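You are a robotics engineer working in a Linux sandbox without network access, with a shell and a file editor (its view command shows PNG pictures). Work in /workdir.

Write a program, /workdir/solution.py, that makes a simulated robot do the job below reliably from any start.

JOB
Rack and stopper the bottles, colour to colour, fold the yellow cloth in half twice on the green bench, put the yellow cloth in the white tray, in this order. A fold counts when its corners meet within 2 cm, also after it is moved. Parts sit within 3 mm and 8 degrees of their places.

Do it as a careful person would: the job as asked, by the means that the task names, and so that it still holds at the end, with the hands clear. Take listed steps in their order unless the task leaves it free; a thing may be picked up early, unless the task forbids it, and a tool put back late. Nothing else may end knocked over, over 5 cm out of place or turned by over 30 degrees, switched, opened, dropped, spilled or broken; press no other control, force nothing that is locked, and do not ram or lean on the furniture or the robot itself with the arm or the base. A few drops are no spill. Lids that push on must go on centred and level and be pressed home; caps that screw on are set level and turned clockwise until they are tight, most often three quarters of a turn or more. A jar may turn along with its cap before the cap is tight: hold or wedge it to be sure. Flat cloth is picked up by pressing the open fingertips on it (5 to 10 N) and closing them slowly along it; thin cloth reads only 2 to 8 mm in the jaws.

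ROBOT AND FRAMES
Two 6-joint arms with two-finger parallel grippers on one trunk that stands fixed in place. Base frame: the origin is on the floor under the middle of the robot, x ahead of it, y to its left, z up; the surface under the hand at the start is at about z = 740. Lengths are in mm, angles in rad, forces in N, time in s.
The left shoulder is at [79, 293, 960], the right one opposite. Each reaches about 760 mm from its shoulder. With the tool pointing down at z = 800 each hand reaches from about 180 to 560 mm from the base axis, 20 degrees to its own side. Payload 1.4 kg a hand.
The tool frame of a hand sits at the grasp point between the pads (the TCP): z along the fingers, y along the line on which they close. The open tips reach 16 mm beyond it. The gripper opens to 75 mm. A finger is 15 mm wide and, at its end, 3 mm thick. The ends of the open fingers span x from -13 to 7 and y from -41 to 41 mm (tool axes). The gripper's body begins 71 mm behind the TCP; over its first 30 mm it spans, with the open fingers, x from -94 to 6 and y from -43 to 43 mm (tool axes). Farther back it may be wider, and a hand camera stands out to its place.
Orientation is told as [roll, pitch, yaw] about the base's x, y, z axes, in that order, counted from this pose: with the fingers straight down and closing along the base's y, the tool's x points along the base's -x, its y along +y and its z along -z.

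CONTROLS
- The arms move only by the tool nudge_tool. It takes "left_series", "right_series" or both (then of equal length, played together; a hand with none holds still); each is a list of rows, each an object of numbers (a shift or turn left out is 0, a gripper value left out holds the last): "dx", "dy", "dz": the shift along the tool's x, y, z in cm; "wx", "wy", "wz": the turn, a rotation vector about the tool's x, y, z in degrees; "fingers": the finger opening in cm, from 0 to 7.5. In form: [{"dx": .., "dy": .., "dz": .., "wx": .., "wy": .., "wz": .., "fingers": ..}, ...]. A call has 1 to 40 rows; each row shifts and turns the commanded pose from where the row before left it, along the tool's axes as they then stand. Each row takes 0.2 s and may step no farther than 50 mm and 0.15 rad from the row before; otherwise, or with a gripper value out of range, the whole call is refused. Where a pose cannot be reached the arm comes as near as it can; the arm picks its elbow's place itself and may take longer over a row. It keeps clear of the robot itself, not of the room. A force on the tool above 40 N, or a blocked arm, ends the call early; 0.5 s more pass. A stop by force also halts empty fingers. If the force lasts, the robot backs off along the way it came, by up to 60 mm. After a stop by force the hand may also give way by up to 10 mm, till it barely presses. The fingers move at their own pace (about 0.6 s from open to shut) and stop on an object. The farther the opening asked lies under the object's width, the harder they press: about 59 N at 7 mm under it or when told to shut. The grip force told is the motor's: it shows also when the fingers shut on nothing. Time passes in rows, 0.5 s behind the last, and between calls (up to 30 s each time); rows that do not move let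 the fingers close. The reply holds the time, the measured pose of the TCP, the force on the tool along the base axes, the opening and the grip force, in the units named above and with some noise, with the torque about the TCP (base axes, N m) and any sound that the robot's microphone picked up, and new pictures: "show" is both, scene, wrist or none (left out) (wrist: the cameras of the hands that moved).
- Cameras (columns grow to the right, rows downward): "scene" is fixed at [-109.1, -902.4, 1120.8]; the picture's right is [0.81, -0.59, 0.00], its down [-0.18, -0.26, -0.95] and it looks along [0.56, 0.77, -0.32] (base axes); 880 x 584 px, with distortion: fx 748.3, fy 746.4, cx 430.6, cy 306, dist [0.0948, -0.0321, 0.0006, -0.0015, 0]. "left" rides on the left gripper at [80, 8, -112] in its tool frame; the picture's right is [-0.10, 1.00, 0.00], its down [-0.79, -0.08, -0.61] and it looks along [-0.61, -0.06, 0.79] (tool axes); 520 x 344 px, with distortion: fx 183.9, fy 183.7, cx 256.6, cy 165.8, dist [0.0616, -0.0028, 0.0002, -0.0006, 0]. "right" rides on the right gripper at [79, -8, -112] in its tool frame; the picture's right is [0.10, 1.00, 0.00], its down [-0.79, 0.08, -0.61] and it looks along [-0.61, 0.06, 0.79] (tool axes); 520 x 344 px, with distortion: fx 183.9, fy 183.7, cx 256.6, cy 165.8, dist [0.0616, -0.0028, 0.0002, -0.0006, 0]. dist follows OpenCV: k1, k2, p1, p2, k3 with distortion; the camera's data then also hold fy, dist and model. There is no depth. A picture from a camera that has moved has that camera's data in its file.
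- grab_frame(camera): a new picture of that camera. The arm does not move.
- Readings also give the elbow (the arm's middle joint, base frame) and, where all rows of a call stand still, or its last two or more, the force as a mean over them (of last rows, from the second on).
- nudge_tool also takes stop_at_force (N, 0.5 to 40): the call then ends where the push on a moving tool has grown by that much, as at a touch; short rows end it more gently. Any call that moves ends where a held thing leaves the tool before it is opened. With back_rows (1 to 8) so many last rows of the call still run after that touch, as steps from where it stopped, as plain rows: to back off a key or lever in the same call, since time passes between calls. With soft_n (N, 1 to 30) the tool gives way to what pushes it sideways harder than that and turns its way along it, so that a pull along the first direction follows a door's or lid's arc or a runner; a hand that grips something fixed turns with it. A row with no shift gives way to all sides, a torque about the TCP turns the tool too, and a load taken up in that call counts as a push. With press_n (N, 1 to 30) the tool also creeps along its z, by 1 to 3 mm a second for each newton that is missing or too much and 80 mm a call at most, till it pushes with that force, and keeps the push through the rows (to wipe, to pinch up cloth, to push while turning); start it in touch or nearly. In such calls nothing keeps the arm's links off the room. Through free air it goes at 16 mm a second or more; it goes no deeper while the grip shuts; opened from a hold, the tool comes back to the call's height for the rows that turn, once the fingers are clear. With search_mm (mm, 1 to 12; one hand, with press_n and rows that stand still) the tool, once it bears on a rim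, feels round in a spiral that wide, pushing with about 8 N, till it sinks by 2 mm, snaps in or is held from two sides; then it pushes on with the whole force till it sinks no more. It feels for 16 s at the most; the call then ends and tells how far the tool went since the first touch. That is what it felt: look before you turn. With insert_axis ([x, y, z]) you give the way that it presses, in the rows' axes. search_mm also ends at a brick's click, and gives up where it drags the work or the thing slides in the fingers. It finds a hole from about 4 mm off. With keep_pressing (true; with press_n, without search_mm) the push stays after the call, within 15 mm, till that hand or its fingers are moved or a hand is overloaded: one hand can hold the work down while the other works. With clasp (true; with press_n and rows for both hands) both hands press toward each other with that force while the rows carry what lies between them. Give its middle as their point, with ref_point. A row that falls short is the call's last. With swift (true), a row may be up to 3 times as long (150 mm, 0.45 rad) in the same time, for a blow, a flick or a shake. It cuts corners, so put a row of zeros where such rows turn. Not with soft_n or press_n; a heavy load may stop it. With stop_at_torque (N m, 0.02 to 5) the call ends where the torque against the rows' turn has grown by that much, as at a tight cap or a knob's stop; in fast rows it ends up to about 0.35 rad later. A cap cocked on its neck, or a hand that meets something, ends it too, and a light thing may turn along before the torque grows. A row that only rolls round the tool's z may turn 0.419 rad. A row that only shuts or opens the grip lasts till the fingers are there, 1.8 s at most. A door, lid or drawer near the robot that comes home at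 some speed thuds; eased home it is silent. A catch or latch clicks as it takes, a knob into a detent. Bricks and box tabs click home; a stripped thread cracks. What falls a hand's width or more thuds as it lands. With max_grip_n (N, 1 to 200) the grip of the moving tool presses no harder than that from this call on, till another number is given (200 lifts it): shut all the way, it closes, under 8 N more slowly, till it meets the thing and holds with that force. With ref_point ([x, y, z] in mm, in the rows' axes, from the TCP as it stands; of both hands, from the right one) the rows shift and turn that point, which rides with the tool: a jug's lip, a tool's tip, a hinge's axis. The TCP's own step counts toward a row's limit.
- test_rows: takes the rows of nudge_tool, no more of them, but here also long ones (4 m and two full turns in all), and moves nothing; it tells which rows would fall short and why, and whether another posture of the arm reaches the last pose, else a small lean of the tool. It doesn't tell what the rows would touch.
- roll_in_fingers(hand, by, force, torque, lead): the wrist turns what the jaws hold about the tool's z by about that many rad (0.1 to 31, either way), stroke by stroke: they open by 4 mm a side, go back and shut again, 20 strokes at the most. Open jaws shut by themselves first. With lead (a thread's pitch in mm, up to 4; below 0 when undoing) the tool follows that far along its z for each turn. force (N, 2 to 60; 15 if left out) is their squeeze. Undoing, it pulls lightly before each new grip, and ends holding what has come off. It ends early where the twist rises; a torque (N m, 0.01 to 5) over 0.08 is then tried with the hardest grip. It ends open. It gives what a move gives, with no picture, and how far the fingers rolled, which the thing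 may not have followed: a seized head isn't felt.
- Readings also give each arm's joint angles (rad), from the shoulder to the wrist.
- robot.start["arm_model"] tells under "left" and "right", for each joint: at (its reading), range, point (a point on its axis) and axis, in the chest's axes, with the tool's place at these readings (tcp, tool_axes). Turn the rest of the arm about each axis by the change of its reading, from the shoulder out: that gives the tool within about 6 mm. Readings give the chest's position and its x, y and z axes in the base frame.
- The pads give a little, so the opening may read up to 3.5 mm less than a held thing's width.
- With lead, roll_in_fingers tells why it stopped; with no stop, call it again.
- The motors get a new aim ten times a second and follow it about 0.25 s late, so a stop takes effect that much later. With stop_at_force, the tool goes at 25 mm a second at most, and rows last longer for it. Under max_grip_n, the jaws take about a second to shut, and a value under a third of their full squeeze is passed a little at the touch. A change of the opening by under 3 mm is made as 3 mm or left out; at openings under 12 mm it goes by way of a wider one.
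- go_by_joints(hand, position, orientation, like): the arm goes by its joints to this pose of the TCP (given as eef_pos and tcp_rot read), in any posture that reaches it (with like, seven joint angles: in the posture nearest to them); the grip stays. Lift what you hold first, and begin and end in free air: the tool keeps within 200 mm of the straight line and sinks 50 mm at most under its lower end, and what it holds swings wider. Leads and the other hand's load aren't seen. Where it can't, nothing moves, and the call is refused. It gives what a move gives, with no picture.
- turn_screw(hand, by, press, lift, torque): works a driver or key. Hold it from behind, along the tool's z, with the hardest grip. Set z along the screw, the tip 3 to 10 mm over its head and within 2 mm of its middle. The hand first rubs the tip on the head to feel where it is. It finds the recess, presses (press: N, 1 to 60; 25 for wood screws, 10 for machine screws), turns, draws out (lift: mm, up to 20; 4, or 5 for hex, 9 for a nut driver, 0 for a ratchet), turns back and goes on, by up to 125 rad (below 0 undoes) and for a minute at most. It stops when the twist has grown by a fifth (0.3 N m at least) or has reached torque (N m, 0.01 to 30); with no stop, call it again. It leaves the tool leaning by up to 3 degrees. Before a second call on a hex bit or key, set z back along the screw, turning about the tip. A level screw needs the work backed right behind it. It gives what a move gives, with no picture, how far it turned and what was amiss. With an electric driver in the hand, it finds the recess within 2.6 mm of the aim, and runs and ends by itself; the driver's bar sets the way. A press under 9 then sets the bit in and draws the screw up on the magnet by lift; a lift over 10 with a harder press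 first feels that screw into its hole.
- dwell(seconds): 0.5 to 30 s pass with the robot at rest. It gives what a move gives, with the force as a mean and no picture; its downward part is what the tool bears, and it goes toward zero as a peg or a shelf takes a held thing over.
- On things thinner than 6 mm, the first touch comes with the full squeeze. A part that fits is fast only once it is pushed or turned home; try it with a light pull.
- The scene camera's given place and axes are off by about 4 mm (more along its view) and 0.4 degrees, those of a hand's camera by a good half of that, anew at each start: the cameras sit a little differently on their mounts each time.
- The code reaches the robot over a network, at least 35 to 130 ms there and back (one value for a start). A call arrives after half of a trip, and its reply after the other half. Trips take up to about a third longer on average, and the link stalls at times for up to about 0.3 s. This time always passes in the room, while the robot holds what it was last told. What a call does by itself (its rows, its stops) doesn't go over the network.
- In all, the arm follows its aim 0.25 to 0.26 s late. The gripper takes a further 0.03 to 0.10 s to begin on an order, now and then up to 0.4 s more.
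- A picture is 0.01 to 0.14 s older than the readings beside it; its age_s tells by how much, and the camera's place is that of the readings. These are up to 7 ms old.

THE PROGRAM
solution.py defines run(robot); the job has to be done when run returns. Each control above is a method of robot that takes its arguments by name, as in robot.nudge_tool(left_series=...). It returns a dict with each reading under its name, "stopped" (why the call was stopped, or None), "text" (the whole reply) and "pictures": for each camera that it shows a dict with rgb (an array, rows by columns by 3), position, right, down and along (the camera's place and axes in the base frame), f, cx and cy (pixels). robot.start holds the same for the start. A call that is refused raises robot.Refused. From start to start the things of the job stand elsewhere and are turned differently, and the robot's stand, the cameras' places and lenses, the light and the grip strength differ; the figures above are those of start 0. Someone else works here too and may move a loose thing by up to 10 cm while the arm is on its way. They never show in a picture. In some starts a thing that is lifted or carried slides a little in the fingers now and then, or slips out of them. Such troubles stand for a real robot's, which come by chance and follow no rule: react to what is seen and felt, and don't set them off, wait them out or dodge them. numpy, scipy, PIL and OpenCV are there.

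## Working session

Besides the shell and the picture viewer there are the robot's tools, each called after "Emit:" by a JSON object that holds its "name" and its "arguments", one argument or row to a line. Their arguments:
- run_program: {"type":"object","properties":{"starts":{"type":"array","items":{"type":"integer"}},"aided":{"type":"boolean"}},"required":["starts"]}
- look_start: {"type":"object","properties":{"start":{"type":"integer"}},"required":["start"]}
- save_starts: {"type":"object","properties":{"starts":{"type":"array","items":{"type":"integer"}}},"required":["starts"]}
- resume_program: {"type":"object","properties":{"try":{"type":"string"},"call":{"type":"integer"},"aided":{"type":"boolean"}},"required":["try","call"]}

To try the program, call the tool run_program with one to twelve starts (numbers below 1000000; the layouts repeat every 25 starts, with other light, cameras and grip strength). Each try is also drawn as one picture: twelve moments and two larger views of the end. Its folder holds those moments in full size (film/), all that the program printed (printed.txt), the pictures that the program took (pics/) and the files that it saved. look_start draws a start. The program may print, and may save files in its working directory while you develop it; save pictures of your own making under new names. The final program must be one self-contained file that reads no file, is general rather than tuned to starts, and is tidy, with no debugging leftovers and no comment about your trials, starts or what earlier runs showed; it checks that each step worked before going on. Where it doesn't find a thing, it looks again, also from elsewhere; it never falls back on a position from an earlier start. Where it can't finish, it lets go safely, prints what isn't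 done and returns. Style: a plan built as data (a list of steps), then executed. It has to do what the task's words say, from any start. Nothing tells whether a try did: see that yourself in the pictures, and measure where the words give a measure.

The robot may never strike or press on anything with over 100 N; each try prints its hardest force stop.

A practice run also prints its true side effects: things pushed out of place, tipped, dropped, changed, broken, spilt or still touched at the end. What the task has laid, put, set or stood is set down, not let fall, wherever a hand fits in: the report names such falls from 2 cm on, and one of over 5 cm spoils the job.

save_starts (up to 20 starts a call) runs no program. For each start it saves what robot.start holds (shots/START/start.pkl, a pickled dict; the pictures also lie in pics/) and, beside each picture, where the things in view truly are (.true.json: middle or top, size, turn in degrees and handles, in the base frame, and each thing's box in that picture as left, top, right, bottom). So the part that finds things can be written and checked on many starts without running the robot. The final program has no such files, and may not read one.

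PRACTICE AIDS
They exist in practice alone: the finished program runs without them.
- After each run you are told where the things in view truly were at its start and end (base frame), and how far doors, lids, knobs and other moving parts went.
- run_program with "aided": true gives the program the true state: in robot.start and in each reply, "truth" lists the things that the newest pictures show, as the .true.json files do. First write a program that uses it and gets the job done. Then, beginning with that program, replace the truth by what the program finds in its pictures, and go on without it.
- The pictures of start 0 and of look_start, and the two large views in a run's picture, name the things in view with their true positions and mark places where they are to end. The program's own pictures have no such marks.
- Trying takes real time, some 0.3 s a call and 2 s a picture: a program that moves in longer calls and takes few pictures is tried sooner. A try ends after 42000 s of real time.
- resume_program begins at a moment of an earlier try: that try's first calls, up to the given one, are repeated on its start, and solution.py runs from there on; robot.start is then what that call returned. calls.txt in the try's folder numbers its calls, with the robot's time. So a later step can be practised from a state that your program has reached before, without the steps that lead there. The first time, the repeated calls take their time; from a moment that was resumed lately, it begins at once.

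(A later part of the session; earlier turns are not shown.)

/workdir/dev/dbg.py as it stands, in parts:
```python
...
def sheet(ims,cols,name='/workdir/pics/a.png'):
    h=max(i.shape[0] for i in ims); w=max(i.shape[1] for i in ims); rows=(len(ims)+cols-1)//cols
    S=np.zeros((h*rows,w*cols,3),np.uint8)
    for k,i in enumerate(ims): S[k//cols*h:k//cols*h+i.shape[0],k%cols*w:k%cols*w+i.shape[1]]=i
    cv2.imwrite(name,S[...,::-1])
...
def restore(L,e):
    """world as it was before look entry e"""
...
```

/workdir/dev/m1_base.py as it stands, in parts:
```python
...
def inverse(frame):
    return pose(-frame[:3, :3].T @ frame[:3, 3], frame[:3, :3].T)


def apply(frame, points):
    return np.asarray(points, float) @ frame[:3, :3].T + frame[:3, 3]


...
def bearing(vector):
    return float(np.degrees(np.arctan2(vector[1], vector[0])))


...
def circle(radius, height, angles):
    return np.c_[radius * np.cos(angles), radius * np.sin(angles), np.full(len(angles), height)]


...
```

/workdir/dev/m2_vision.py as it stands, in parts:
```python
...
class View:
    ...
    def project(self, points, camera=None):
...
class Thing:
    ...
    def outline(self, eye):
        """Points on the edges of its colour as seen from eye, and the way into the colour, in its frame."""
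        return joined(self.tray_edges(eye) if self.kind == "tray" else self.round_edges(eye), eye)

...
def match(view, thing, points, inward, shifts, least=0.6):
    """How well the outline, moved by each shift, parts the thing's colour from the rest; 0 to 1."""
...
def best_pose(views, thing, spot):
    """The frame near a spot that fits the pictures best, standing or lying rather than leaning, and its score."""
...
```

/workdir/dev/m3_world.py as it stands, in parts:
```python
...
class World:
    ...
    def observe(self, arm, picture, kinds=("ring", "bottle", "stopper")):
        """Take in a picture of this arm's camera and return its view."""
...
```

```bash
cd /workdir; grep -n -E "^#|TROUBLE|RESULT|MOVED" runs/132_start203/printed.txt | awk -F'#' '{print}' | sed -n '/#22[0-9] /,/#245 /p' | cut -c1-210 | head -50; echo; grep -E "^#|TROUBLE|RESULT|MOVED" runs/132_start200/printed.txt | sed -n '/RESULT hunt/,$p' | grep -v "look_both\|look_from\|look_round\|steady" | cut -c1-200 | head -60
```

```text
336:#220 453s look_both<look:1075<look_from:1138 L[390.8 401.  925.5] t23 w74.9 F[4. 1. 0.] 
338:#221 456s move<look_from:1137<hunt:1177 L[387.7 120.4 921.5] t21 w74.9 F[-4.  3. -0.] 
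339:#222 457s look_both<look:1075<look_from:1138 L[387.8 120.3 921.6] t21 w74.9 F[-2.  1. -2.] 
341:#223 459s move<look_from:1137<hunt:1177 L[468.6 129.3 923.6] t22 w74.9 F[-5.  2. -1.] 
342:#224 460s look_both<look:1075<look_from:1138 L[469.  129.7 924. ] t22 w74.9 F[-3.  0. -1.] 
344:#225 462s move<look_round:1168<hunt:1180 L[338.5 139.2 889.9] t10 w74.9 F[ 5. -2. -0.] 
345:#226 463s look_both<look:1075<look_round:1169 L[338.  139.2 889.6] t10 w74.9 F[ 2. -1.  0.] 
347:#227 465s move<look_round:1168<hunt:1180 L[310.6 209.1 891.8] t10 w74.9 F[ 3. -2.  1.] 
348:#228 466s look_both<look:1075<look_round:1169 L[310.6 209.2 891.7] t10 w74.9 F[ 2. -2.  0.] 
350:#229 468s move<look_round:1168<hunt:1180 L[375.5 242.7 892. ] t10 w74.9 F[-3. -1. -2.] 
351:#230 469s look_both<look:1075<look_round:1169 L[375.5 242.7 891.7] t10 w74.9 F[-3.  0. -1.] 
353:RESULT hunt blue bottle seed [362. 189.] score 0.79 tilt 92 dir 92 mid [345. 213. 764.] ([345.0, 214.0, 763.0], 90)
354:#231 495s move<take:1282<stand_up:1490 L[345.1 184.7 880. ] t46 w61.4 F[ 3.  1. -0.] 
355:#232 496s look_both<look:1075<take:1283 L[344.7 184.6 879.9] t46 w61.4 F[ 2.  0. -1.] 
357:#233 498s move<take:1288<stand_up:1490 L[348.3 210.5 821.6] t46 w61.4 F[-1. -1.  1.] 
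358:#234 498s look_both<look:1075<take:1289 L[348.2 210.5 821.6] t46 w61.4 F[-1. -1.  1.] 
360:#235 502s move<land:1063<home_in:1253 L[344.9 211.5 780.6] t47 w60.7 F[-9.  1. 15.] 
361:#236 502s steady<land:1064<home_in:1253 L[344.4 212.5 782.1] t47 w61.4 F[0. 0. 3.] 
362:#237 503s look_both<look:1075<home_in:1254 L[344.4 212.2 782.1] t47 w61.4 F[-1.  0.  2.] 
364:#238 506s move<land:1063<home_in:1253 L[345.5 211.9 780.3] t47 w60.4 F[-15.   4.  25.] 
365:#239 506s steady<land:1064<home_in:1253 L[344.6 212.4 783.1] t48 w61.4 F[0. 1. 0.] 
366:#240 507s look_both<look:1075<home_in:1254 L[344.7 212.5 783. ] t48 w61.4 F[ 0.  0. -0.] 
368:TROUBLE stopped in row 10 (left hand): the force on the tool passed its limit at 94 N (the readings are from after the stop); the commanded pose is now the me
369:#241 510s move<land:1063<home_in:1253 L[341.5 210.4 780.5] t49 w61.4 F[ 2.  2. -2.] STOPPED stopped in row 10 (left hand): the force on the tool passed its limit at 94 N (the readings are from after the sto
371:#242 512s grip<let_go:1861<attempt:1874 L[341.4 211.2 779.9] t49 w74.9 F[-1.  0. -1.] stops so far: 1, the hardest at 94 N
372:#243 515s move<rise:1107<let_go:1862 L[343.5 211.3 910.7] t48 w74.9 F[-1. -1. -1.] stops so far: 1, the hardest at 94 N
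374:#244 521s move<look_from:1137<hunt:1177 L[398.6 260.1 923.5] t22 w74.9 F[ 5. -0.  2.] stops so far: 1, the hardest at 94 N
375:#245 522s look_both<look:1075<look_from:1138 L[398.4 260.  923.2] t22 w74.9 F[4. 0. 1.] stops so far: 1, the hardest at 94 N

RESULT hunt red bottle seed [602. 199.] score 0.45 tilt 87 dir -12 mid [586. 194. 767.] ([577.0, 201.0, 764.0], 106)
#48 110s move<take:1282<stand_up:1490 L[548.  202.1 876.9] t16 w60.6 F[ 1.  0. -1.] 
#50 113s move<take:1288<stand_up:1490 L[573.5 194.  828.6] t16 w60.6 F[-13.   2.  -1.] 
#52 117s move<land:1063<home_in:1253 L[577.5 193.  787.8] t18 w60.8 F[2. 1. 6.] 
#55 121s move<land:1063<home_in:1253 L[578.6 191.7 786.1] t19 w60.8 F[-1.  2.  7.] 
#58 126s move<land:1063<home_in:1253 L[578.2 191.4 785.6] t20 w60.8 F[ 2.  1. 12.] 
#61 131s move<land:1063<home_in:1253 L[578.6 191.3 784.9] t21 w60.8 F[ 2.  0. 13.] 
#64 136s move<land:1063<home_in:1253 L[578.7 191.8 784.2] t22 w60.8 F[ 1.  1. 13.] 
TROUBLE a move fell short
#67 141s move<land:1063<home_in:1253 L[579.1 191.3 783.9] t23 w60.8 F[-3.  0. 16.] 
TROUBLE stopped in row 1 (left hand): the force on the tool passed its limit at 45 N (the readings are from after the stop); the commanded pose is now the mea
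#68 142s grip<let_go:1861<attempt:1874 L[577.9 192.7 771. ] t22 w74.8 F[1. 0. 1.] STOPPED stopped in row 1 (left hand): the force on the tool passed its limit at 45 N (the readings are from after the 
   MOVED blue density bottle [639.0, 239.0, 783.0] [659.0, 231.0, 783.0] -90.0 0
   MOVED black stopper [570.0, 240.0, 765.0] [568.0, 238.0, 765.0] -86.0 4
#69 143s grip<let_go:1861<attempt:1874 L[578.  192.8 770.9] t22 w74.8 F[ 1. -0.  0.] stops so far: 1, the hardest at 45 N
#70 146s move<rise:1107<let_go:1862 L[576.  193.8 902.9] t22 w74.8 F[-5.  0. -1.] stops so far: 1, the hardest at 45 N
#71 148s grip<let_go:1861<attempt:1874 L[576.  193.8 903.1] t22 w74.8 F[-5.  1. -2.] stops so far: 1, the hardest at 45 N
#72 149s move<rise:1107<let_go:1862 L[576.8 193.6 914. ] t22 w74.8 F[-10.   1.  -2.] stops so far: 1, the hardest at 45 N
RESULT hunt red bottle seed [604. 197.] score 0.45 tilt 87 dir -13 mid [588. 193. 766.] ([577.0, 200.0, 763.0], 106)
#91 204s move<take:1282<stand_up:1490 L[552.8 202.1 878.9] t18 w60.9 F[ 3. -0.  0.] stops so far: 1, the hardest at 45 N
#93 206s move<take:1288<stand_up:1490 L[575.8 195.9 830.6] t18 w60.9 F[-10.   2.  -0.] stops so far: 1, the hardest at 45 N
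#95 211s move<land:1063<home_in:1253 L[575.9 195.2 787.7] t18 w61.0 F[-0.  1.  4.] stops so far: 1, the hardest at 45 N
#98 215s move<land:1063<home_in:1253 L[575.9 192.5 786. ] t19 w61.0 F[-1.  2.  9.] stops so far: 1, the hardest at 45 N
#101 219s move<land:1063<home_in:1253 L[576.5 192.6 785.2] t19 w61.0 F[ 2.  2. 11.] stops so far: 1, the hardest at 45 N
#104 224s move<land:1063<home_in:1253 L[577.1 193.1 784. ] t20 w61.0 F[-7.  2. 12.] stops so far: 1, the hardest at 45 N
TROUBLE stopped in row 12 (left hand): the force on the tool passed its limit at 40 N (the readings are from after the stop); the commanded pose is now the me
#107 228s move<land:1063<home_in:1253 L[580.  190.9 771.8] t22 w60.9 F[ 1. -0.  1.] STOPPED stopped in row 12 (left hand): the force on the tool passed its limit at 40 N (the readings are from after t
   MOVED red stopper [569.0, 166.0, 765.0] [570.0, 169.0, 765.0] -67.0 1
   MOVED black stopper [567.0, 239.0, 765.0] [570.0, 240.0, 765.0] -87.0 1
#108 230s grip<let_go:1861<attempt:1874 L[581.1 189.1 773.1] t22 w74.8 F[-0. -1.  0.] stops so far: 2, the hardest at 45 N
   MOVED red density bottle [577.0, 199.0, 763.0] [579.0, 202.0, 763.0] -105.0 107
   MOVED red stopper [570.0, 169.0, 765.0] [572.0, 173.0, 765.0] -68.0 0
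   MOVED blue density bottle [659.0, 232.0, 783.0] [662.0, 235.0, 783.0] -90.0 0
   MOVED blue stopper [569.0, 96.0, 765.0] [571.0, 100.0, 765.0] -90.0 0
   MOVED black density bottle [639.0, 168.0, 783.0] [641.0, 171.0, 783.0] -91.0 0
   MOVED black stopper [570.0, 240.0, 765.0] [573.0, 244.0, 765.0] -86.0 0
   MOVED bottle tray [610.0, 168.0, 748.0] [612.0, 172.0, 748.0] -91.0 0
#109 233s move<rise:1107<let_go:1862 L[573.5 190.4 899.3] t23 w74.8 F[-2. -1. -2.] stops so far: 2, the hardest at 45 N
#110 234s grip<let_go:1861<attempt:1874 L[573.6 190.5 899.6] t24 w74.8 F[-0. -0. -2.] stops so far: 2, the hardest at 45 N
#111 235s move<rise:1107<let_go:1862 L[573.  190.8 905.4] t23 w74.8 F[-2. -1. -1.] stops so far: 2, the hardest at 45 N
RESULT hunt red bottle seed [605. 197.] score 0.41 tilt 87 dir -13 mid [588. 192. 765.] ([578.0, 202.0, 764.0], 107)
#131 293s move<take:1282<stand_up:1490 L[553.7 200.6 881.9] t18 w60.1 F[-11.   4.  -2.] stops so far: 2, the hardest at 45 N
#133 295s move<take:1288<stand_up:1490 L[576.1 193.7 828.5] t17 w60.1 F[-8.  2.  1.] stops so far: 2, the hardest at 45 N
#135 300s move<land:1063<home_in:1253 L[583.2 192.7 808.6] t19 w59.8 F[-2.  2. 11.] stops so far: 2, the hardest at 45 N
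TROUBLE stopped in row 15 (left hand): the force on the tool passed its limit at 78 N (the readings are from after the stop); the commanded pose is now the me
#138 305s move<land:1063<home_in:1253 L[587.6 190.9 769. ] t21 w60.1 F[1. 0. 0.] STOPPED stopped in row 15 (left hand): the force on the tool passed its limit at 78 N (the readings are from after the 
   MOVED red density bottle [578.0, 202.0, 764.0] [578.0, 205.0, 763.0] -123.0 107
   MOVED red stopper [571.0, 172.0, 765.0] [570.0, 175.0, 765.0] -75.0 0
   MOVED blue stopper [571.0, 100.0, 765.0] [566.0, 104.0, 765.0] -96.0 10
   MOVED bottle tray [612.0, 172.0, 748.0] [610.0, 174.0, 748.0] -91.0 0
#139 306s grip<let_go:1861<attempt:1874 L[589.  191.8 770.3] t22 w75.0 F[ 4. -2.  0.] stops so far: 3, the hardest at 78 N
   MOVED red density bottle [578.0, 205.0, 763.0] [578.0, 199.0, 763.0] -122.0 107
   MOVED red stopper [570.0, 175.0, 765.0] [570.0, 169.0, 765.0] -75.0 0
   MOVED blue density bottle [660.0, 236.0, 783.0] [660.0, 231.0, 783.0] -90.0 0
   MOVED blue stopper [566.0, 104.0, 765.0] [569.0, 97.0, 765.0] -95.0 0
   MOVED black density bottle [639.0, 172.0, 783.0] [639.0, 168.0, 783.0] -91.0 0
   MOVED black stopper [572.0, 246.0, 765.0] [571.0, 241.0, 765.0] -86.0 1
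   MOVED bottle tray [610.0, 174.0, 748.0] [610.0, 168.0, 748.0] -91.0 0
#140 310s move<rise:1107<let_go:1862 L[580.5 194.6 897.6] t23 w75.0 F[ 7. -2. -1.] stops so far: 3, the hardest at 78 N
   MOVED red density bottle [578.0, 199.0, 763.0] [575.0, 202.0, 763.0] -123.0 106
```

```bash
cd /workdir/dev; python3 - <<'P'
import pickle,numpy as np
F=pickle.load(open('/workdir/runs/132_start203/frozen.pkl','rb'))
d=F[239]
for k,v in d['true'].items():
    if isinstance(v,dict) and 'centre' in v: print(k,v['centre'],v.get('size'),v.get('yaw'),v.get('tilt'))
L=pickle.load(open('/workdir/runs/132_start203/log.pkl','rb'))
np.set_printoptions(precision=2,suppress=True)
for e in L:
    if e[0]=='send' and e[1] in (235,238,241):
        print(e[1]); print(e[3]['left'][0]); print(e[2]['left_moment'],e[2]['left_contact_force'],e[2]['left_joint angles'],e[2]['left_elbow'])
P
cat ed.py; cat raw.py | head -30; ls ../runs/132_start203/film
```

```text
bottle rack [440.0, 210.0, 753.0] [216.0, 90.0, 26.0] -90.0 0
red density bottle [639.0, 132.0, 783.0] [45.0, 45.0, 78.0] -87.0 0
red stopper [564.0, 202.0, 765.0] [17.0, 17.0, 42.0] -103.0 0
blue density bottle [345.0, 214.0, 763.0] [45.0, 45.0, 78.0] 3.0 90
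blue stopper [567.0, 130.0, 765.0] [17.0, 17.0, 42.0] -87.0 0
black density bottle [634.0, 205.0, 783.0] [45.0, 45.0, 78.0] -87.0 0
black stopper [559.0, 274.0, 765.0] [17.0, 17.0, 42.0] -101.0 0
yellow cloth [514.0, -110.0, 741.0] None None None
white tray [510.0, -440.0, 752.0] [240.0, 270.0, 25.0] -90.0 0
bottle tray [603.0, 204.0, 748.0] [230.0, 150.0, 16.0] -87.0 0
cloth [514.0, -110.0, 741.0] None None None
density bottle leaflet [805.0, -110.0, 873.0] [420.0, 193.0, 265.0] -90.0 0
235
[[  0.04  -1.     0.03 344.92]
 [ -0.69  -0.05  -0.73 211.45]
 [  0.73   0.    -0.69 780.6 ]
 [  0.     0.     0.     1.  ]]
[1.87, -0.57, 0.92] [-9.3, 1.2, 15.3] [-0.222, 0.7, 0.0, 2.255, 0.353, 0.771, 1.293] [245.0, 342.0, 1161.9]
238
[[  0.03  -1.     0.04 345.54]
 [ -0.68  -0.05  -0.73 211.91]
 [  0.73  -0.    -0.68 780.34]
 [  0.     0.     0.     1.  ]]
[2.96, -0.96, 1.5] [-14.9, 4.3, 25.1] [-0.223, 0.705, 0.0, 2.255, 0.349, 0.761, 1.293] [246.1, 342.0, 1161.0]
241
[[  0.06  -1.     0.03 341.5 ]
 [ -0.65  -0.06  -0.76 210.4 ]
 [  0.76   0.03  -0.65 780.55]
 [  0.     0.     0.     1.  ]]
[-0.09, 0.02, -0.05] [1.7, 2.4, -2.1] [-0.23, 0.728, 0.0, 2.253, 0.368, 0.73, 1.288] [250.1, 345.0, 1157.2]
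def sub(f,a,b,n=1):
    s=open(f).read(); assert s.count(a)>=1,(f,a); open(f,'w').write(s.replace(a,b) if n==0 else s.replace(a,b,n))
def between(f,a,b,new):
    s=open(f).read(); i=s.index(a); j=s.index(b,i+1) if b else len(s); open(f,'w').write(s[:i]+new+s[j:])
from dbg import *
import argparse
p=argparse.ArgumentParser(); p.add_argument('calls',type=int,nargs='+'); p.add_argument('-r'); p.add_argument('-z',type=float,default=1); p.add_argument('-c',type=int,default=3); p.add_argument('-k',type=int,nargs=4); p.add_argument('-m',default='left')
a=p.parse_args(); run=glob.glob('/workdir/runs/%s*'%a.r)[0] if a.r else lastrun()
L=pickle.load(open(run+'/log.pkl','rb')); ims=[]
for n in a.calls:
  for m in a.m.split(','):
    for e in L:
        pic=e[4].get(m) if e[0]=='send' else e[3] if e[0]=='look' and e[2]==m else None
        if e[1]==n and pic is not None:
            I=np.array(pic['rgb'])
            if a.k: I=I[a.k[1]:a.k[3],a.k[0]:a.k[2]]
            I=cv2.resize(I,None,fx=a.z,fy=a.z,interpolation=cv2.INTER_CUBIC); cv2.putText(I,'%d %s'%(n,m[0]),(4,18),0,.6,(255,0,0),2); ims.append(I); break
sheet(ims,a.c)
00_0s.png
01_25s.png
02_48s.png
03_68s.png
04_114s.png
05_147s.png
06_204s.png
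07_257s.png
08_341s.png
09_426s.png
10_573s.png
11_676s.png
```

```bash
cd /workdir/dev; python3 - <<'P'
import re,glob,numpy as np
out=[];F=[]
for f in sorted(glob.glob('/workdir/runs/130*/printed.txt')):
    ser=[];lines=open(f).read().split('\n')
    for i,l in enumerate(lines):
        if not l.startswith('#'): continue
        m=re.search(r'L\[\s*([-\d.]+)\s+([-\d.]+)\s+([-\d.]+)\s*\].*?F\[\s*([-\d.]+)\s+([-\d.]+)\s+([-\d.]+)',l)
        if 'home_in' in l:
            if 'look_both' in l: ser.append([float(x) for x in m.groups()[:3]])
            if 'move<land' in l: F.append(float(m.group(6)))
        else:
            if len(ser)>0: s=np.array(ser); out.append((len(s),(s[:,2]-s[-1,2]).max(),(s[:,2]-s[-1,2]).min(),np.linalg.norm(s[:,:2]-s[-1,:2],axis=1).max()))
            ser=[]
o=np.array(out); print(len(o)); print(np.percentile(o,[0,5,50,90,95,99,100],axis=0).round(1)); print(np.percentile(F,[0,5,50,95,99,100]))
P
grep -h -o "the hardest at [0-9]* N" /workdir/runs/130*/printed.txt | sort | uniq -c; cat t_fall3.py
```

```text
153
[[  1.    0.  -11.9   0. ]
 [  1.    0.   -3.3   0. ]
 [  2.    0.7   0.    2.4]
 [  4.    6.3   0.    4.8]
 [  4.    7.2   0.    5.8]
 [  5.5  10.    0.    8.3]
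 [  7.   11.    0.    9.2]]
[ 0. -0.  1.  2.  3.  5.]
from t_fall import *
import itertools
ims=[]; kind=sys.argv[1]
for run in sorted(glob.glob('/workdir/runs/131*')):
    L,G=fallen(run)
    for t,es in G:
        if kind not in t['name']: continue
        V=[]
        for e in es:
            W=restore(L,e); V.append(W.observe(W.arms['left'],e[3],['ring']))
        th=W[t['name'].replace('density ','')]; c=np.array(t['centre'])
        sp=list(itertools.islice(W.stray_spots(V[:2],th),3)); t0=time.time()
        if not sp: print(run[-3:],'no seed'); continue
        k=int(np.argmin([np.linalg.norm(s-c[:2]) for s in sp])); F,sc=best_pose(V[2:],th,sp[k])
        mid=apply(F,[0,0,39 if kind=='bottle' else 21])
        print(run[-3:],t['name'],'seed',k,(sp[k]-apply(F,[0,0,th.LEVEL[kind]])[:2]).round(),'score %.2f'%sc,'tilt %.0f / %d'%(np.degrees(np.arccos(F[2,2])),t['tilt']),'dir %.0f'%bearing(F[:3,2]),'err',(mid-c).round(1),'%.0fs'%(time.time()-t0),flush=True)
        for v in V[2:4]:
            R=40 if kind=='stopper' else 60; q=v.project(c); Z=200/(2*R)
            I=cv2.resize(np.clip(cv2.getRectSubPix(v.rgb,(2*R,2*R),tuple(map(float,q))),0,255).astype(np.uint8),(200,200),interpolation=cv2.INTER_CUBIC)
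            px=lambda P:((v.project(P)-q)*Z+99.5).round().astype(int)
            for p in px(apply(F,th.outline(apply(inverse(F),v.eye))[0])): cv2.circle(I,tuple(p),1,(0,255,0),-1)
            a,b=px(apply(F,[[0,0,0],[0,0,th.SOLIDS[kind][1][1]]])); cv2.arrowedLine(I,tuple(a),tuple(b),(255,255,0),1); cv2.putText(I,run[-3:],(4,16),0,.5,(255,255,0),1); ims.append(I)
sheet(ims,8,'/workdir/pics/%s.png'%kind[0])
```

```bash
cd /workdir/dev; cat t_fall.py; cat dbg.py | head -40; grep -n "look_round" ../runs/132_start200/printed.txt | grep look_both | head -3 | cut -c1-120; grep -n "look_round" ../runs/132_start208/printed.txt | grep look_both | head -3 | cut -c1-120
```

```text
from dbg import *
def fallen(run):
    """yield (name, truth, [look entries]) for each practice drop"""
    L=pickle.load(open(run+'/log.pkl','rb')); out=[]; T={}
    txt=open(run+'/printed.txt').read().split('\n'); groups=[]; 
    for l in txt:
        if l.startswith('#') and 'look_both' in l and 'pictures_of' in l:
            n=int(l.split()[0][1:])
            if not groups or n-groups[-1][1][-1]>3: groups.append([None,[n]])
            else: groups[-1][1].append(n)
        if l.startswith('RESULT fell'): groups[-1][0]=eval(l[12:])
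    for t,ns in groups:
        out.append((t,[e for e in L if e[0]=='look' and e[1] in ns]))
    return L,out
if __name__=='__main__':
    kind=sys.argv[1]; ims=[]
    for run in sorted(glob.glob('/workdir/runs/131*')):
        L,G=fallen(run)
        for t,es in G:
            if kind in t['name'] and (kind=='stopper' or t['tilt']>5):
                for e in es[1:5] if kind=='bottle' else es[2:5]:
                    W=restore(L,e); v=W.observe(W.left if 0 else W.arms['left'],e[3],['ring']); q=v.project(np.array(t['centre'])); R=40 if kind=='stopper' else 60
                    I=cv2.getRectSubPix(v.rgb,(2*R,2*R),tuple(map(float,q))); I=cv2.resize(np.clip(I,0,255).astype(np.uint8),(270,270) if kind=='stopper' else (340,340),interpolation=cv2.INTER_CUBIC)
                    cv2.putText(I,'%s %d t%d'%(run[-3:],e[1],t['tilt']),(4,16),0,.5,(255,255,0),1); ims.append(I)
    sheet(ims,6 if kind=='stopper' else 4,'/workdir/pics/%s.png'%kind[0])
import sys,pickle,glob,os,time,json
sys.path.insert(0,'/workdir/dev')
for f in sorted(glob.glob('/workdir/dev/m[0-9]_*.py')): exec(compile(open(f).read(),f,'exec'))
np.set_printoptions(suppress=True,linewidth=200,precision=2)
def overlay(world,view,Z=2,extra=()):
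    I=cv2.resize(np.clip(view.rgb,0,255).astype(np.uint8),None,fx=Z,fy=Z,interpolation=cv2.INTER_CUBIC)
    px=lambda q:tuple(np.clip((q+.5)*Z-.5,-9999,9999).round().astype(int))
    cs,_=cv2.findContours(cv2.resize(view.hidden,None,fx=Z,fy=Z,interpolation=cv2.INTER_NEAREST),cv2.RETR_LIST,cv2.CHAIN_APPROX_NONE); cv2.drawContours(I,cs,-1,(0,200,200),1)
    for t in world.things.values():
        if t.known and not t.held:
            P,_=world.outline(view,t)
            for q in view.project(P): cv2.circle(I,px(q),1,(0,255,0) if t.seen else (255,0,255),-1)
    for a in world.arms.values():
        if a.load:
            P,_=world.outline(view,a.load.thing,a.pose@a.load.frame)
            for q in view.project(P): cv2.circle(I,px(q),1,(255,255,0),-1)
    for c in world.corners:
        if c.known: cv2.circle(I,px(view.project(c.foot)),4,(255,0,0) if c.seen else (255,0,255),1)
    for P in extra:
        for q in view.project(P): cv2.circle(I,px(q),2,(255,0,0),-1)
    return I
def sheet(ims,cols,name='/workdir/pics/a.png'):
    h=max(i.shape[0] for i in ims); w=max(i.shape[1] for i in ims); rows=(len(ims)+cols-1)//cols
    S=np.zeros((h*rows,w*cols,3),np.uint8)
    for k,i in enumerate(ims): S[k//cols*h:k//cols*h+i.shape[0],k%cols*w:k%cols*w+i.shape[1]]=i
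    cv2.imwrite(name,S[...,::-1])
def truthmap(tr):
    T={t['name']:t for t in tr}; out={}
    for i,c in enumerate(['black','blue','red']):
        if 'bottle rack' in T: out[c+' ring']=np.array(T['bottle rack']['centre'][:2])+[5,(i-1)*72]
        if c+' density bottle' in T: out[c+' bottle']=np.array(T[c+' density bottle']['centre'][:2])
        if c+' stopper' in T: out[c+' stopper']=np.array(T[c+' stopper']['centre'][:2])
    if 'cloth tray' in T: out['white tray']=np.array(T['cloth tray']['top'][:2])
    return out
def lastrun(): return sorted(glob.glob('/workdir/runs/*'))[-1]
def make_world(arms,s):
    global colour_gains
    if 'pictures' in s: return World(arms,s['pictures'])
    f=colour_gains; colour_gains=np.array; W=World(arms,s.get('gains',dict(left=[1,1,1],right=[1,1,1]))); colour_gains=f; return W
def restore(L,e):
66:#43 78s look_both<look:1075<look_round:1169 L[587.1 145.1 891.9] t25 w74.5 F[-7.  1. -1.] 
69:#45 82s look_both<look:1075<look_round:1169 L[546.  209.1 889.7] t10 w74.5 F[-1. -1.  0.] 
72:#47 85s look_both<look:1075<look_round:1169 L[604.9 254.3 890.5] t25 w74.5 F[-2. -1.  0.] 
62:#41 70s look_both<look:1075<look_round:1169 L[463.3 126.9 891. ] t10 w75.0 F[-1.  0.  1.] 
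65:#43 73s look_both<look:1075<look_round:1169 L[423.8 195.2 888.3] t9 w75.0 F[ 4. -2. -0.] 
68:#45 76s look_both<look:1075<look_round:1169 L[493.9 232.3 890.3] t10 w75.0 F[-3. -0.  0.] 
```

```bash
cd /workdir/dev; cat > t_fall4.py <<'P'
from dbg import *
import re
def hunts(run):
    L=pickle.load(open(run+'/log.pkl','rb')); ns=[]; out=[]
    for l in open(run+'/printed.txt'):
        if l.startswith('#') and 'look_both' in l and 'look_round' in l: ns.append(int(l.split()[0][1:]))
        m=re.match(r'RESULT hunt (\w+ \w+) seed \[\s*([-\d.]+)\s+([-\d.]+)\s*\].*\((\[.*\]), (\d+)\)',l)
        if m: out.append((m.group(1),np.array([float(m.group(2)),float(m.group(3))]),np.array(eval(m.group(4))),int(m.group(5)),[e for e in L if e[0]=='look' and e[1] in ns[-3:]])); ns=[]
    return L,out
def views_of(L,es):
    V=[]
    for e in es:
        W=restore(L,e); V.append(W.observe(W.arms['left'],e[3]))
    return W,V
def draw(v,th,F,c,tag,S=300):
    R=40 if th.kind=='stopper' else 55; q=v.project(c); Z=S/(2*R)
    I=cv2.resize(np.clip(cv2.getRectSubPix(v.rgb,(2*R,2*R),tuple(map(float,q))),0,255).astype(np.uint8),(S,S),interpolation=cv2.INTER_CUBIC)
    px=lambda P:((v.project(P)-q)*Z+S/2-.5).round().astype(int)
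    for p in px(apply(F,th.outline(apply(inverse(F),v.eye))[0])): cv2.circle(I,tuple(p),1,(0,255,0),-1)
    a,b=px(apply(F,[[0,0,0],[0,0,th.SOLIDS[th.kind][1][1]]])); cv2.arrowedLine(I,tuple(a),tuple(b),(255,255,0),1); cv2.putText(I,tag,(4,16),0,.5,(255,255,0),1); return I
if __name__=='__main__':
    ims=[]
    for a in sys.argv[1:]:
        r,k=a.split(':'); run=glob.glob('/workdir/runs/'+r)[0]; L,H=hunts(run); name,seed,c,tilt,es=H[int(k)]
        W,V=views_of(L,es); th=W[name]; F,sc=best_pose(V,th,seed); mid=apply(F,[0,0,th.SOLIDS[th.kind][1][1]/2])
        print(a,name,'score %.2f'%sc,'tilt %.0f / %d'%(np.degrees(np.arccos(F[2,2])),tilt),'dir %.0f'%bearing(F[:3,2]),'err',(mid-c).round(1),'seed off',(seed-c[:2]).round(),flush=True)
        ims+=[draw(v,th,F,c,a) for v in V]
    sheet(ims,3)
P
python3 t_fall4.py 132*200:0 132*208:0 132*204:0
```

```text
132*200:0 red bottle score 0.52 tilt 99 / 106 dir -4 err [ 8.8 -1.8 -6.1] seed off [25. -2.]
132*208:0 blue bottle score 0.51 tilt 100 / 65 dir 178 err [ 13.2  -1.6 -12.4] seed off [ 57. -28.]
132*204:0 red bottle score 0.48 tilt 2 / 7 dir 0 err [ 1.4  1.  -1. ] seed off [ 1. -2.]
```

View /workdir/pics/a.png

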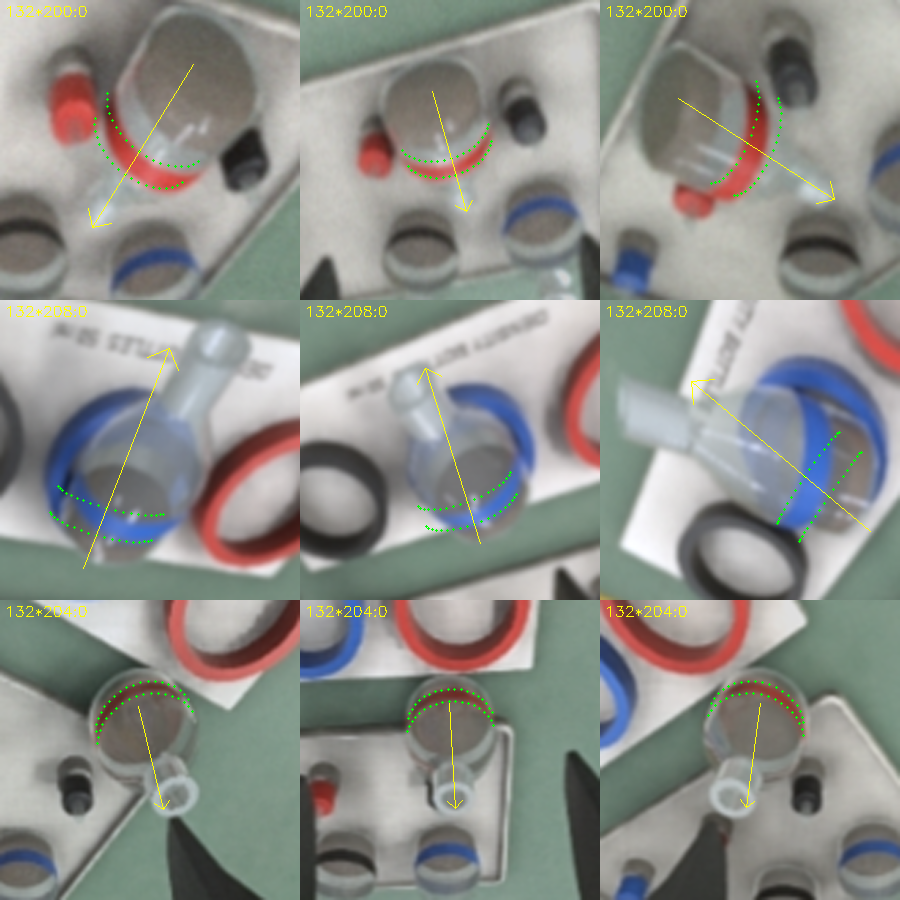

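```bash
cd /workdir; for s in 203 206 204; do echo == $s; grep -E "^#|TROUBLE|RESULT|MOVED|seen" runs/132_start$s/printed.txt | sed -n '/RESULT hunt/,/^Trying/p' | grep -v "steady" | cut -c1-150 | head -$([ $s = 204 ] && echo 12 || echo 19); done
```

```text
== 203
RESULT hunt blue bottle seed [550. 221.] score 0.72 tilt 112 dir 42 mid [548. 214. 770.] ([546.0, 213.0, 769.0], 116)
#41 94s move<take:1282<stand_up:1490 L[522.2 190.1 878.7] t12 w61.1 F[ 6. -0.  1.] 
#42 94s look_both<look:1075<take:1283 L[522.2 190.1 878.7] t12 w61.1 F[ 5. -1. -0.] 
   seen XXXXXXXXX.  corr [ 0.   1.8 -1.2] [0.  0.2 0.1] 
#43 96s move<take:1288<stand_up:1490 L[545.5 208.4 836.6] t12 w61.1 F[-7. -0. -0.] 
#44 97s look_both<look:1075<take:1289 L[545.6 208.4 836.7] t12 w61.1 F[-5.  1. -0.] 
   seen XX.XXX.XX.  corr [-0.8 -3.4  0.8] [-0.2 -0.1 -0.3] 
#45 100s move<land:1063<home_in:1253 L[541.8 211.2 795.4] t12 w61.1 F[-1.  2.  8.] 
#47 102s look_both<look:1075<home_in:1254 L[542.3 211.8 797.1] t12 w61.1 F[-1. -0.  1.] 
   seen XX.XX..XX.  corr [ 1.   2.4 -0.7] [ 0.1 -0.1  0.3] 
#48 104s move<land:1063<home_in:1253 L[547.7 206.7 775. ] t13 w61.1 F[1. 1. 8.] 
   MOVED red density bottle [641.0, 131.0, 783.0] [643.0, 129.0, 783.0] -86.0 0
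   MOVED black density bottle [636.0, 203.0, 783.0] [638.0, 201.0, 783.0] -86.0 0
   MOVED black stopper [562.0, 270.0, 765.0] [564.0, 268.0, 765.0] -86.0 0
#50 106s look_both<look:1075<home_in:1254 L[549.9 206.5 777.3] t14 w61.1 F[ 0. -0.  0.] 
   seen XX.X...XX.  corr [ 0.2  0.3 -1.3] [ 0.2  0.2 -0.2] 
#51 109s move<land:1063<home_in:1253 L[540.1 205.6 768.1] t13 w61.1 F[-5.  0.  4.] 
   MOVED red stopper [570.0, 197.0, 765.0] [566.0, 199.0, 765.0] -107.0 9
   MOVED blue density bottle [547.0, 214.0, 769.0] [525.0, 204.0, 771.0] -49.0 74
== 206
RESULT hunt blue bottle seed [601. 352.] score 0.77 tilt 103 dir 51 mid [601. 344. 764.] ([599.0, 341.0, 764.0], 106)
#43 101s move<take:1282<stand_up:1490 L[575.8 317.5 876.4] t18 w60.1 F[8. 2. 1.] 
#44 102s look_both<look:1075<take:1283 L[575.7 317.4 876.2] t18 w60.1 F[ 3.  1. -0.] 
   seen XX.XXXXXX.  corr [-1.8  0.9 -1.1] [-0.1 -0.4 -0. ] 
#45 104s move<take:1288<stand_up:1490 L[593.4 337.6 827.3] t19 w60.1 F[-7. -2.  1.] 
#46 104s look_both<look:1075<take:1289 L[593.5 337.7 827.4] t19 w60.1 F[-6. -3.  1.] 
   seen X..XXXX.X.  corr [ 1.  -3.6  0.8] [-0.   0.2 -0.2] 
#47 108s move<land:1063<home_in:1253 L[595.  336.1 771.2] t20 w60.1 F[3. 1. 3.] 
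   MOVED blue density bottle [599.0, 341.0, 764.0] [601.0, 321.0, 766.0] -36.0 91
   MOVED black density bottle [626.0, 303.0, 783.0] [637.0, 294.0, 783.0] -94.0 0
   MOVED black stopper [555.0, 377.0, 765.0] [552.0, 375.0, 765.0] -85.0 5
#49 109s look_both<look:1075<home_in:1254 L[595.3 336.4 772.1] t20 w60.1 F[-3. -1.  1.] 
   seen ...X..X.X.  corr [1.2 2.7 0. ] [ 0.4  0.2 -0.4] 
#50 112s move<land:1063<home_in:1253 L[592.7 340.  770.8] t19 w60.1 F[-1.  1.  5.] 
   MOVED blue density bottle [601.0, 321.0, 766.0] [596.0, 321.0, 766.0] -26.0 90
#52 114s look_both<look:1075<home_in:1254 L[592.7 340.6 771.8] t19 w60.1 F[-2. -1.  1.] 
   seen ...X.XX.X.  corr [ 0.7 -0.1 -0.1] [ 0.2  0.2 -0. ] 
#53 116s move<land:1063<home_in:1253 L[592.5 337.3 770.5] t19 w60.1 F[0. 2. 3.] 
#55 118s look_both<look:1075<home_in:1254 L[592.4 338.1 771.4] t19 w60.1 F[-2.  0.  1.] 
== 204
RESULT hunt red bottle seed [503. 323.] score 0.48 tilt 2 dir 45 mid [503. 326. 789.] ([502.0, 325.0, 789.0], 7)
#41 95s move<take:1282<fit:1427 L[473.2 323.9 878.2] t4 w66.4 F[ 3.  1. -0.] 
#42 96s look_both<look:1075<take:1283 L[473.2 323.8 878.3] t4 w66.4 F[ 3. -0.  1.] 
   seen XXX.X..X..  corr [-0.2  1.7 -0.8] [0.  0.  0.2] 
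#43 97s move<rise:1107<look_from:1136 L[472.7 325.2 908.7] t4 w66.4 F[-2. -0. -2.] 
#44 99s move<look_from:1137<survey:1147 L[401.  260.7 927.6] t22 w75.1 F[3. 0. 1.] 
#45 100s look_both<look:1075<look_from:1138 L[400.9 260.6 927.5] t22 w75.1 F[3. 0. 1.] 
   seen XXXXXXXX..  corr [-1.8 -0.9  0.1] [-0.   0.3 -0. ] 
#46 101s move<look_from:1137<survey:1147 L[459.3 201.1 925.6] t22 w75.1 F[-4.  1. -2.] 
#47 102s look_both<look:1075<look_from:1138 L[459.4 200.9 925.7] t22 w75.1 F[-4.  2. -0.] 
   seen .XXXXXXXX.  corr [1.  0.5 0.4] [ 0.1 -0.1  0.1] 
#48 104s move<take:1282<fit:1427 L[480.4 323.  881.8] t5 w66.1 F[-8. -1. -1.] 
```

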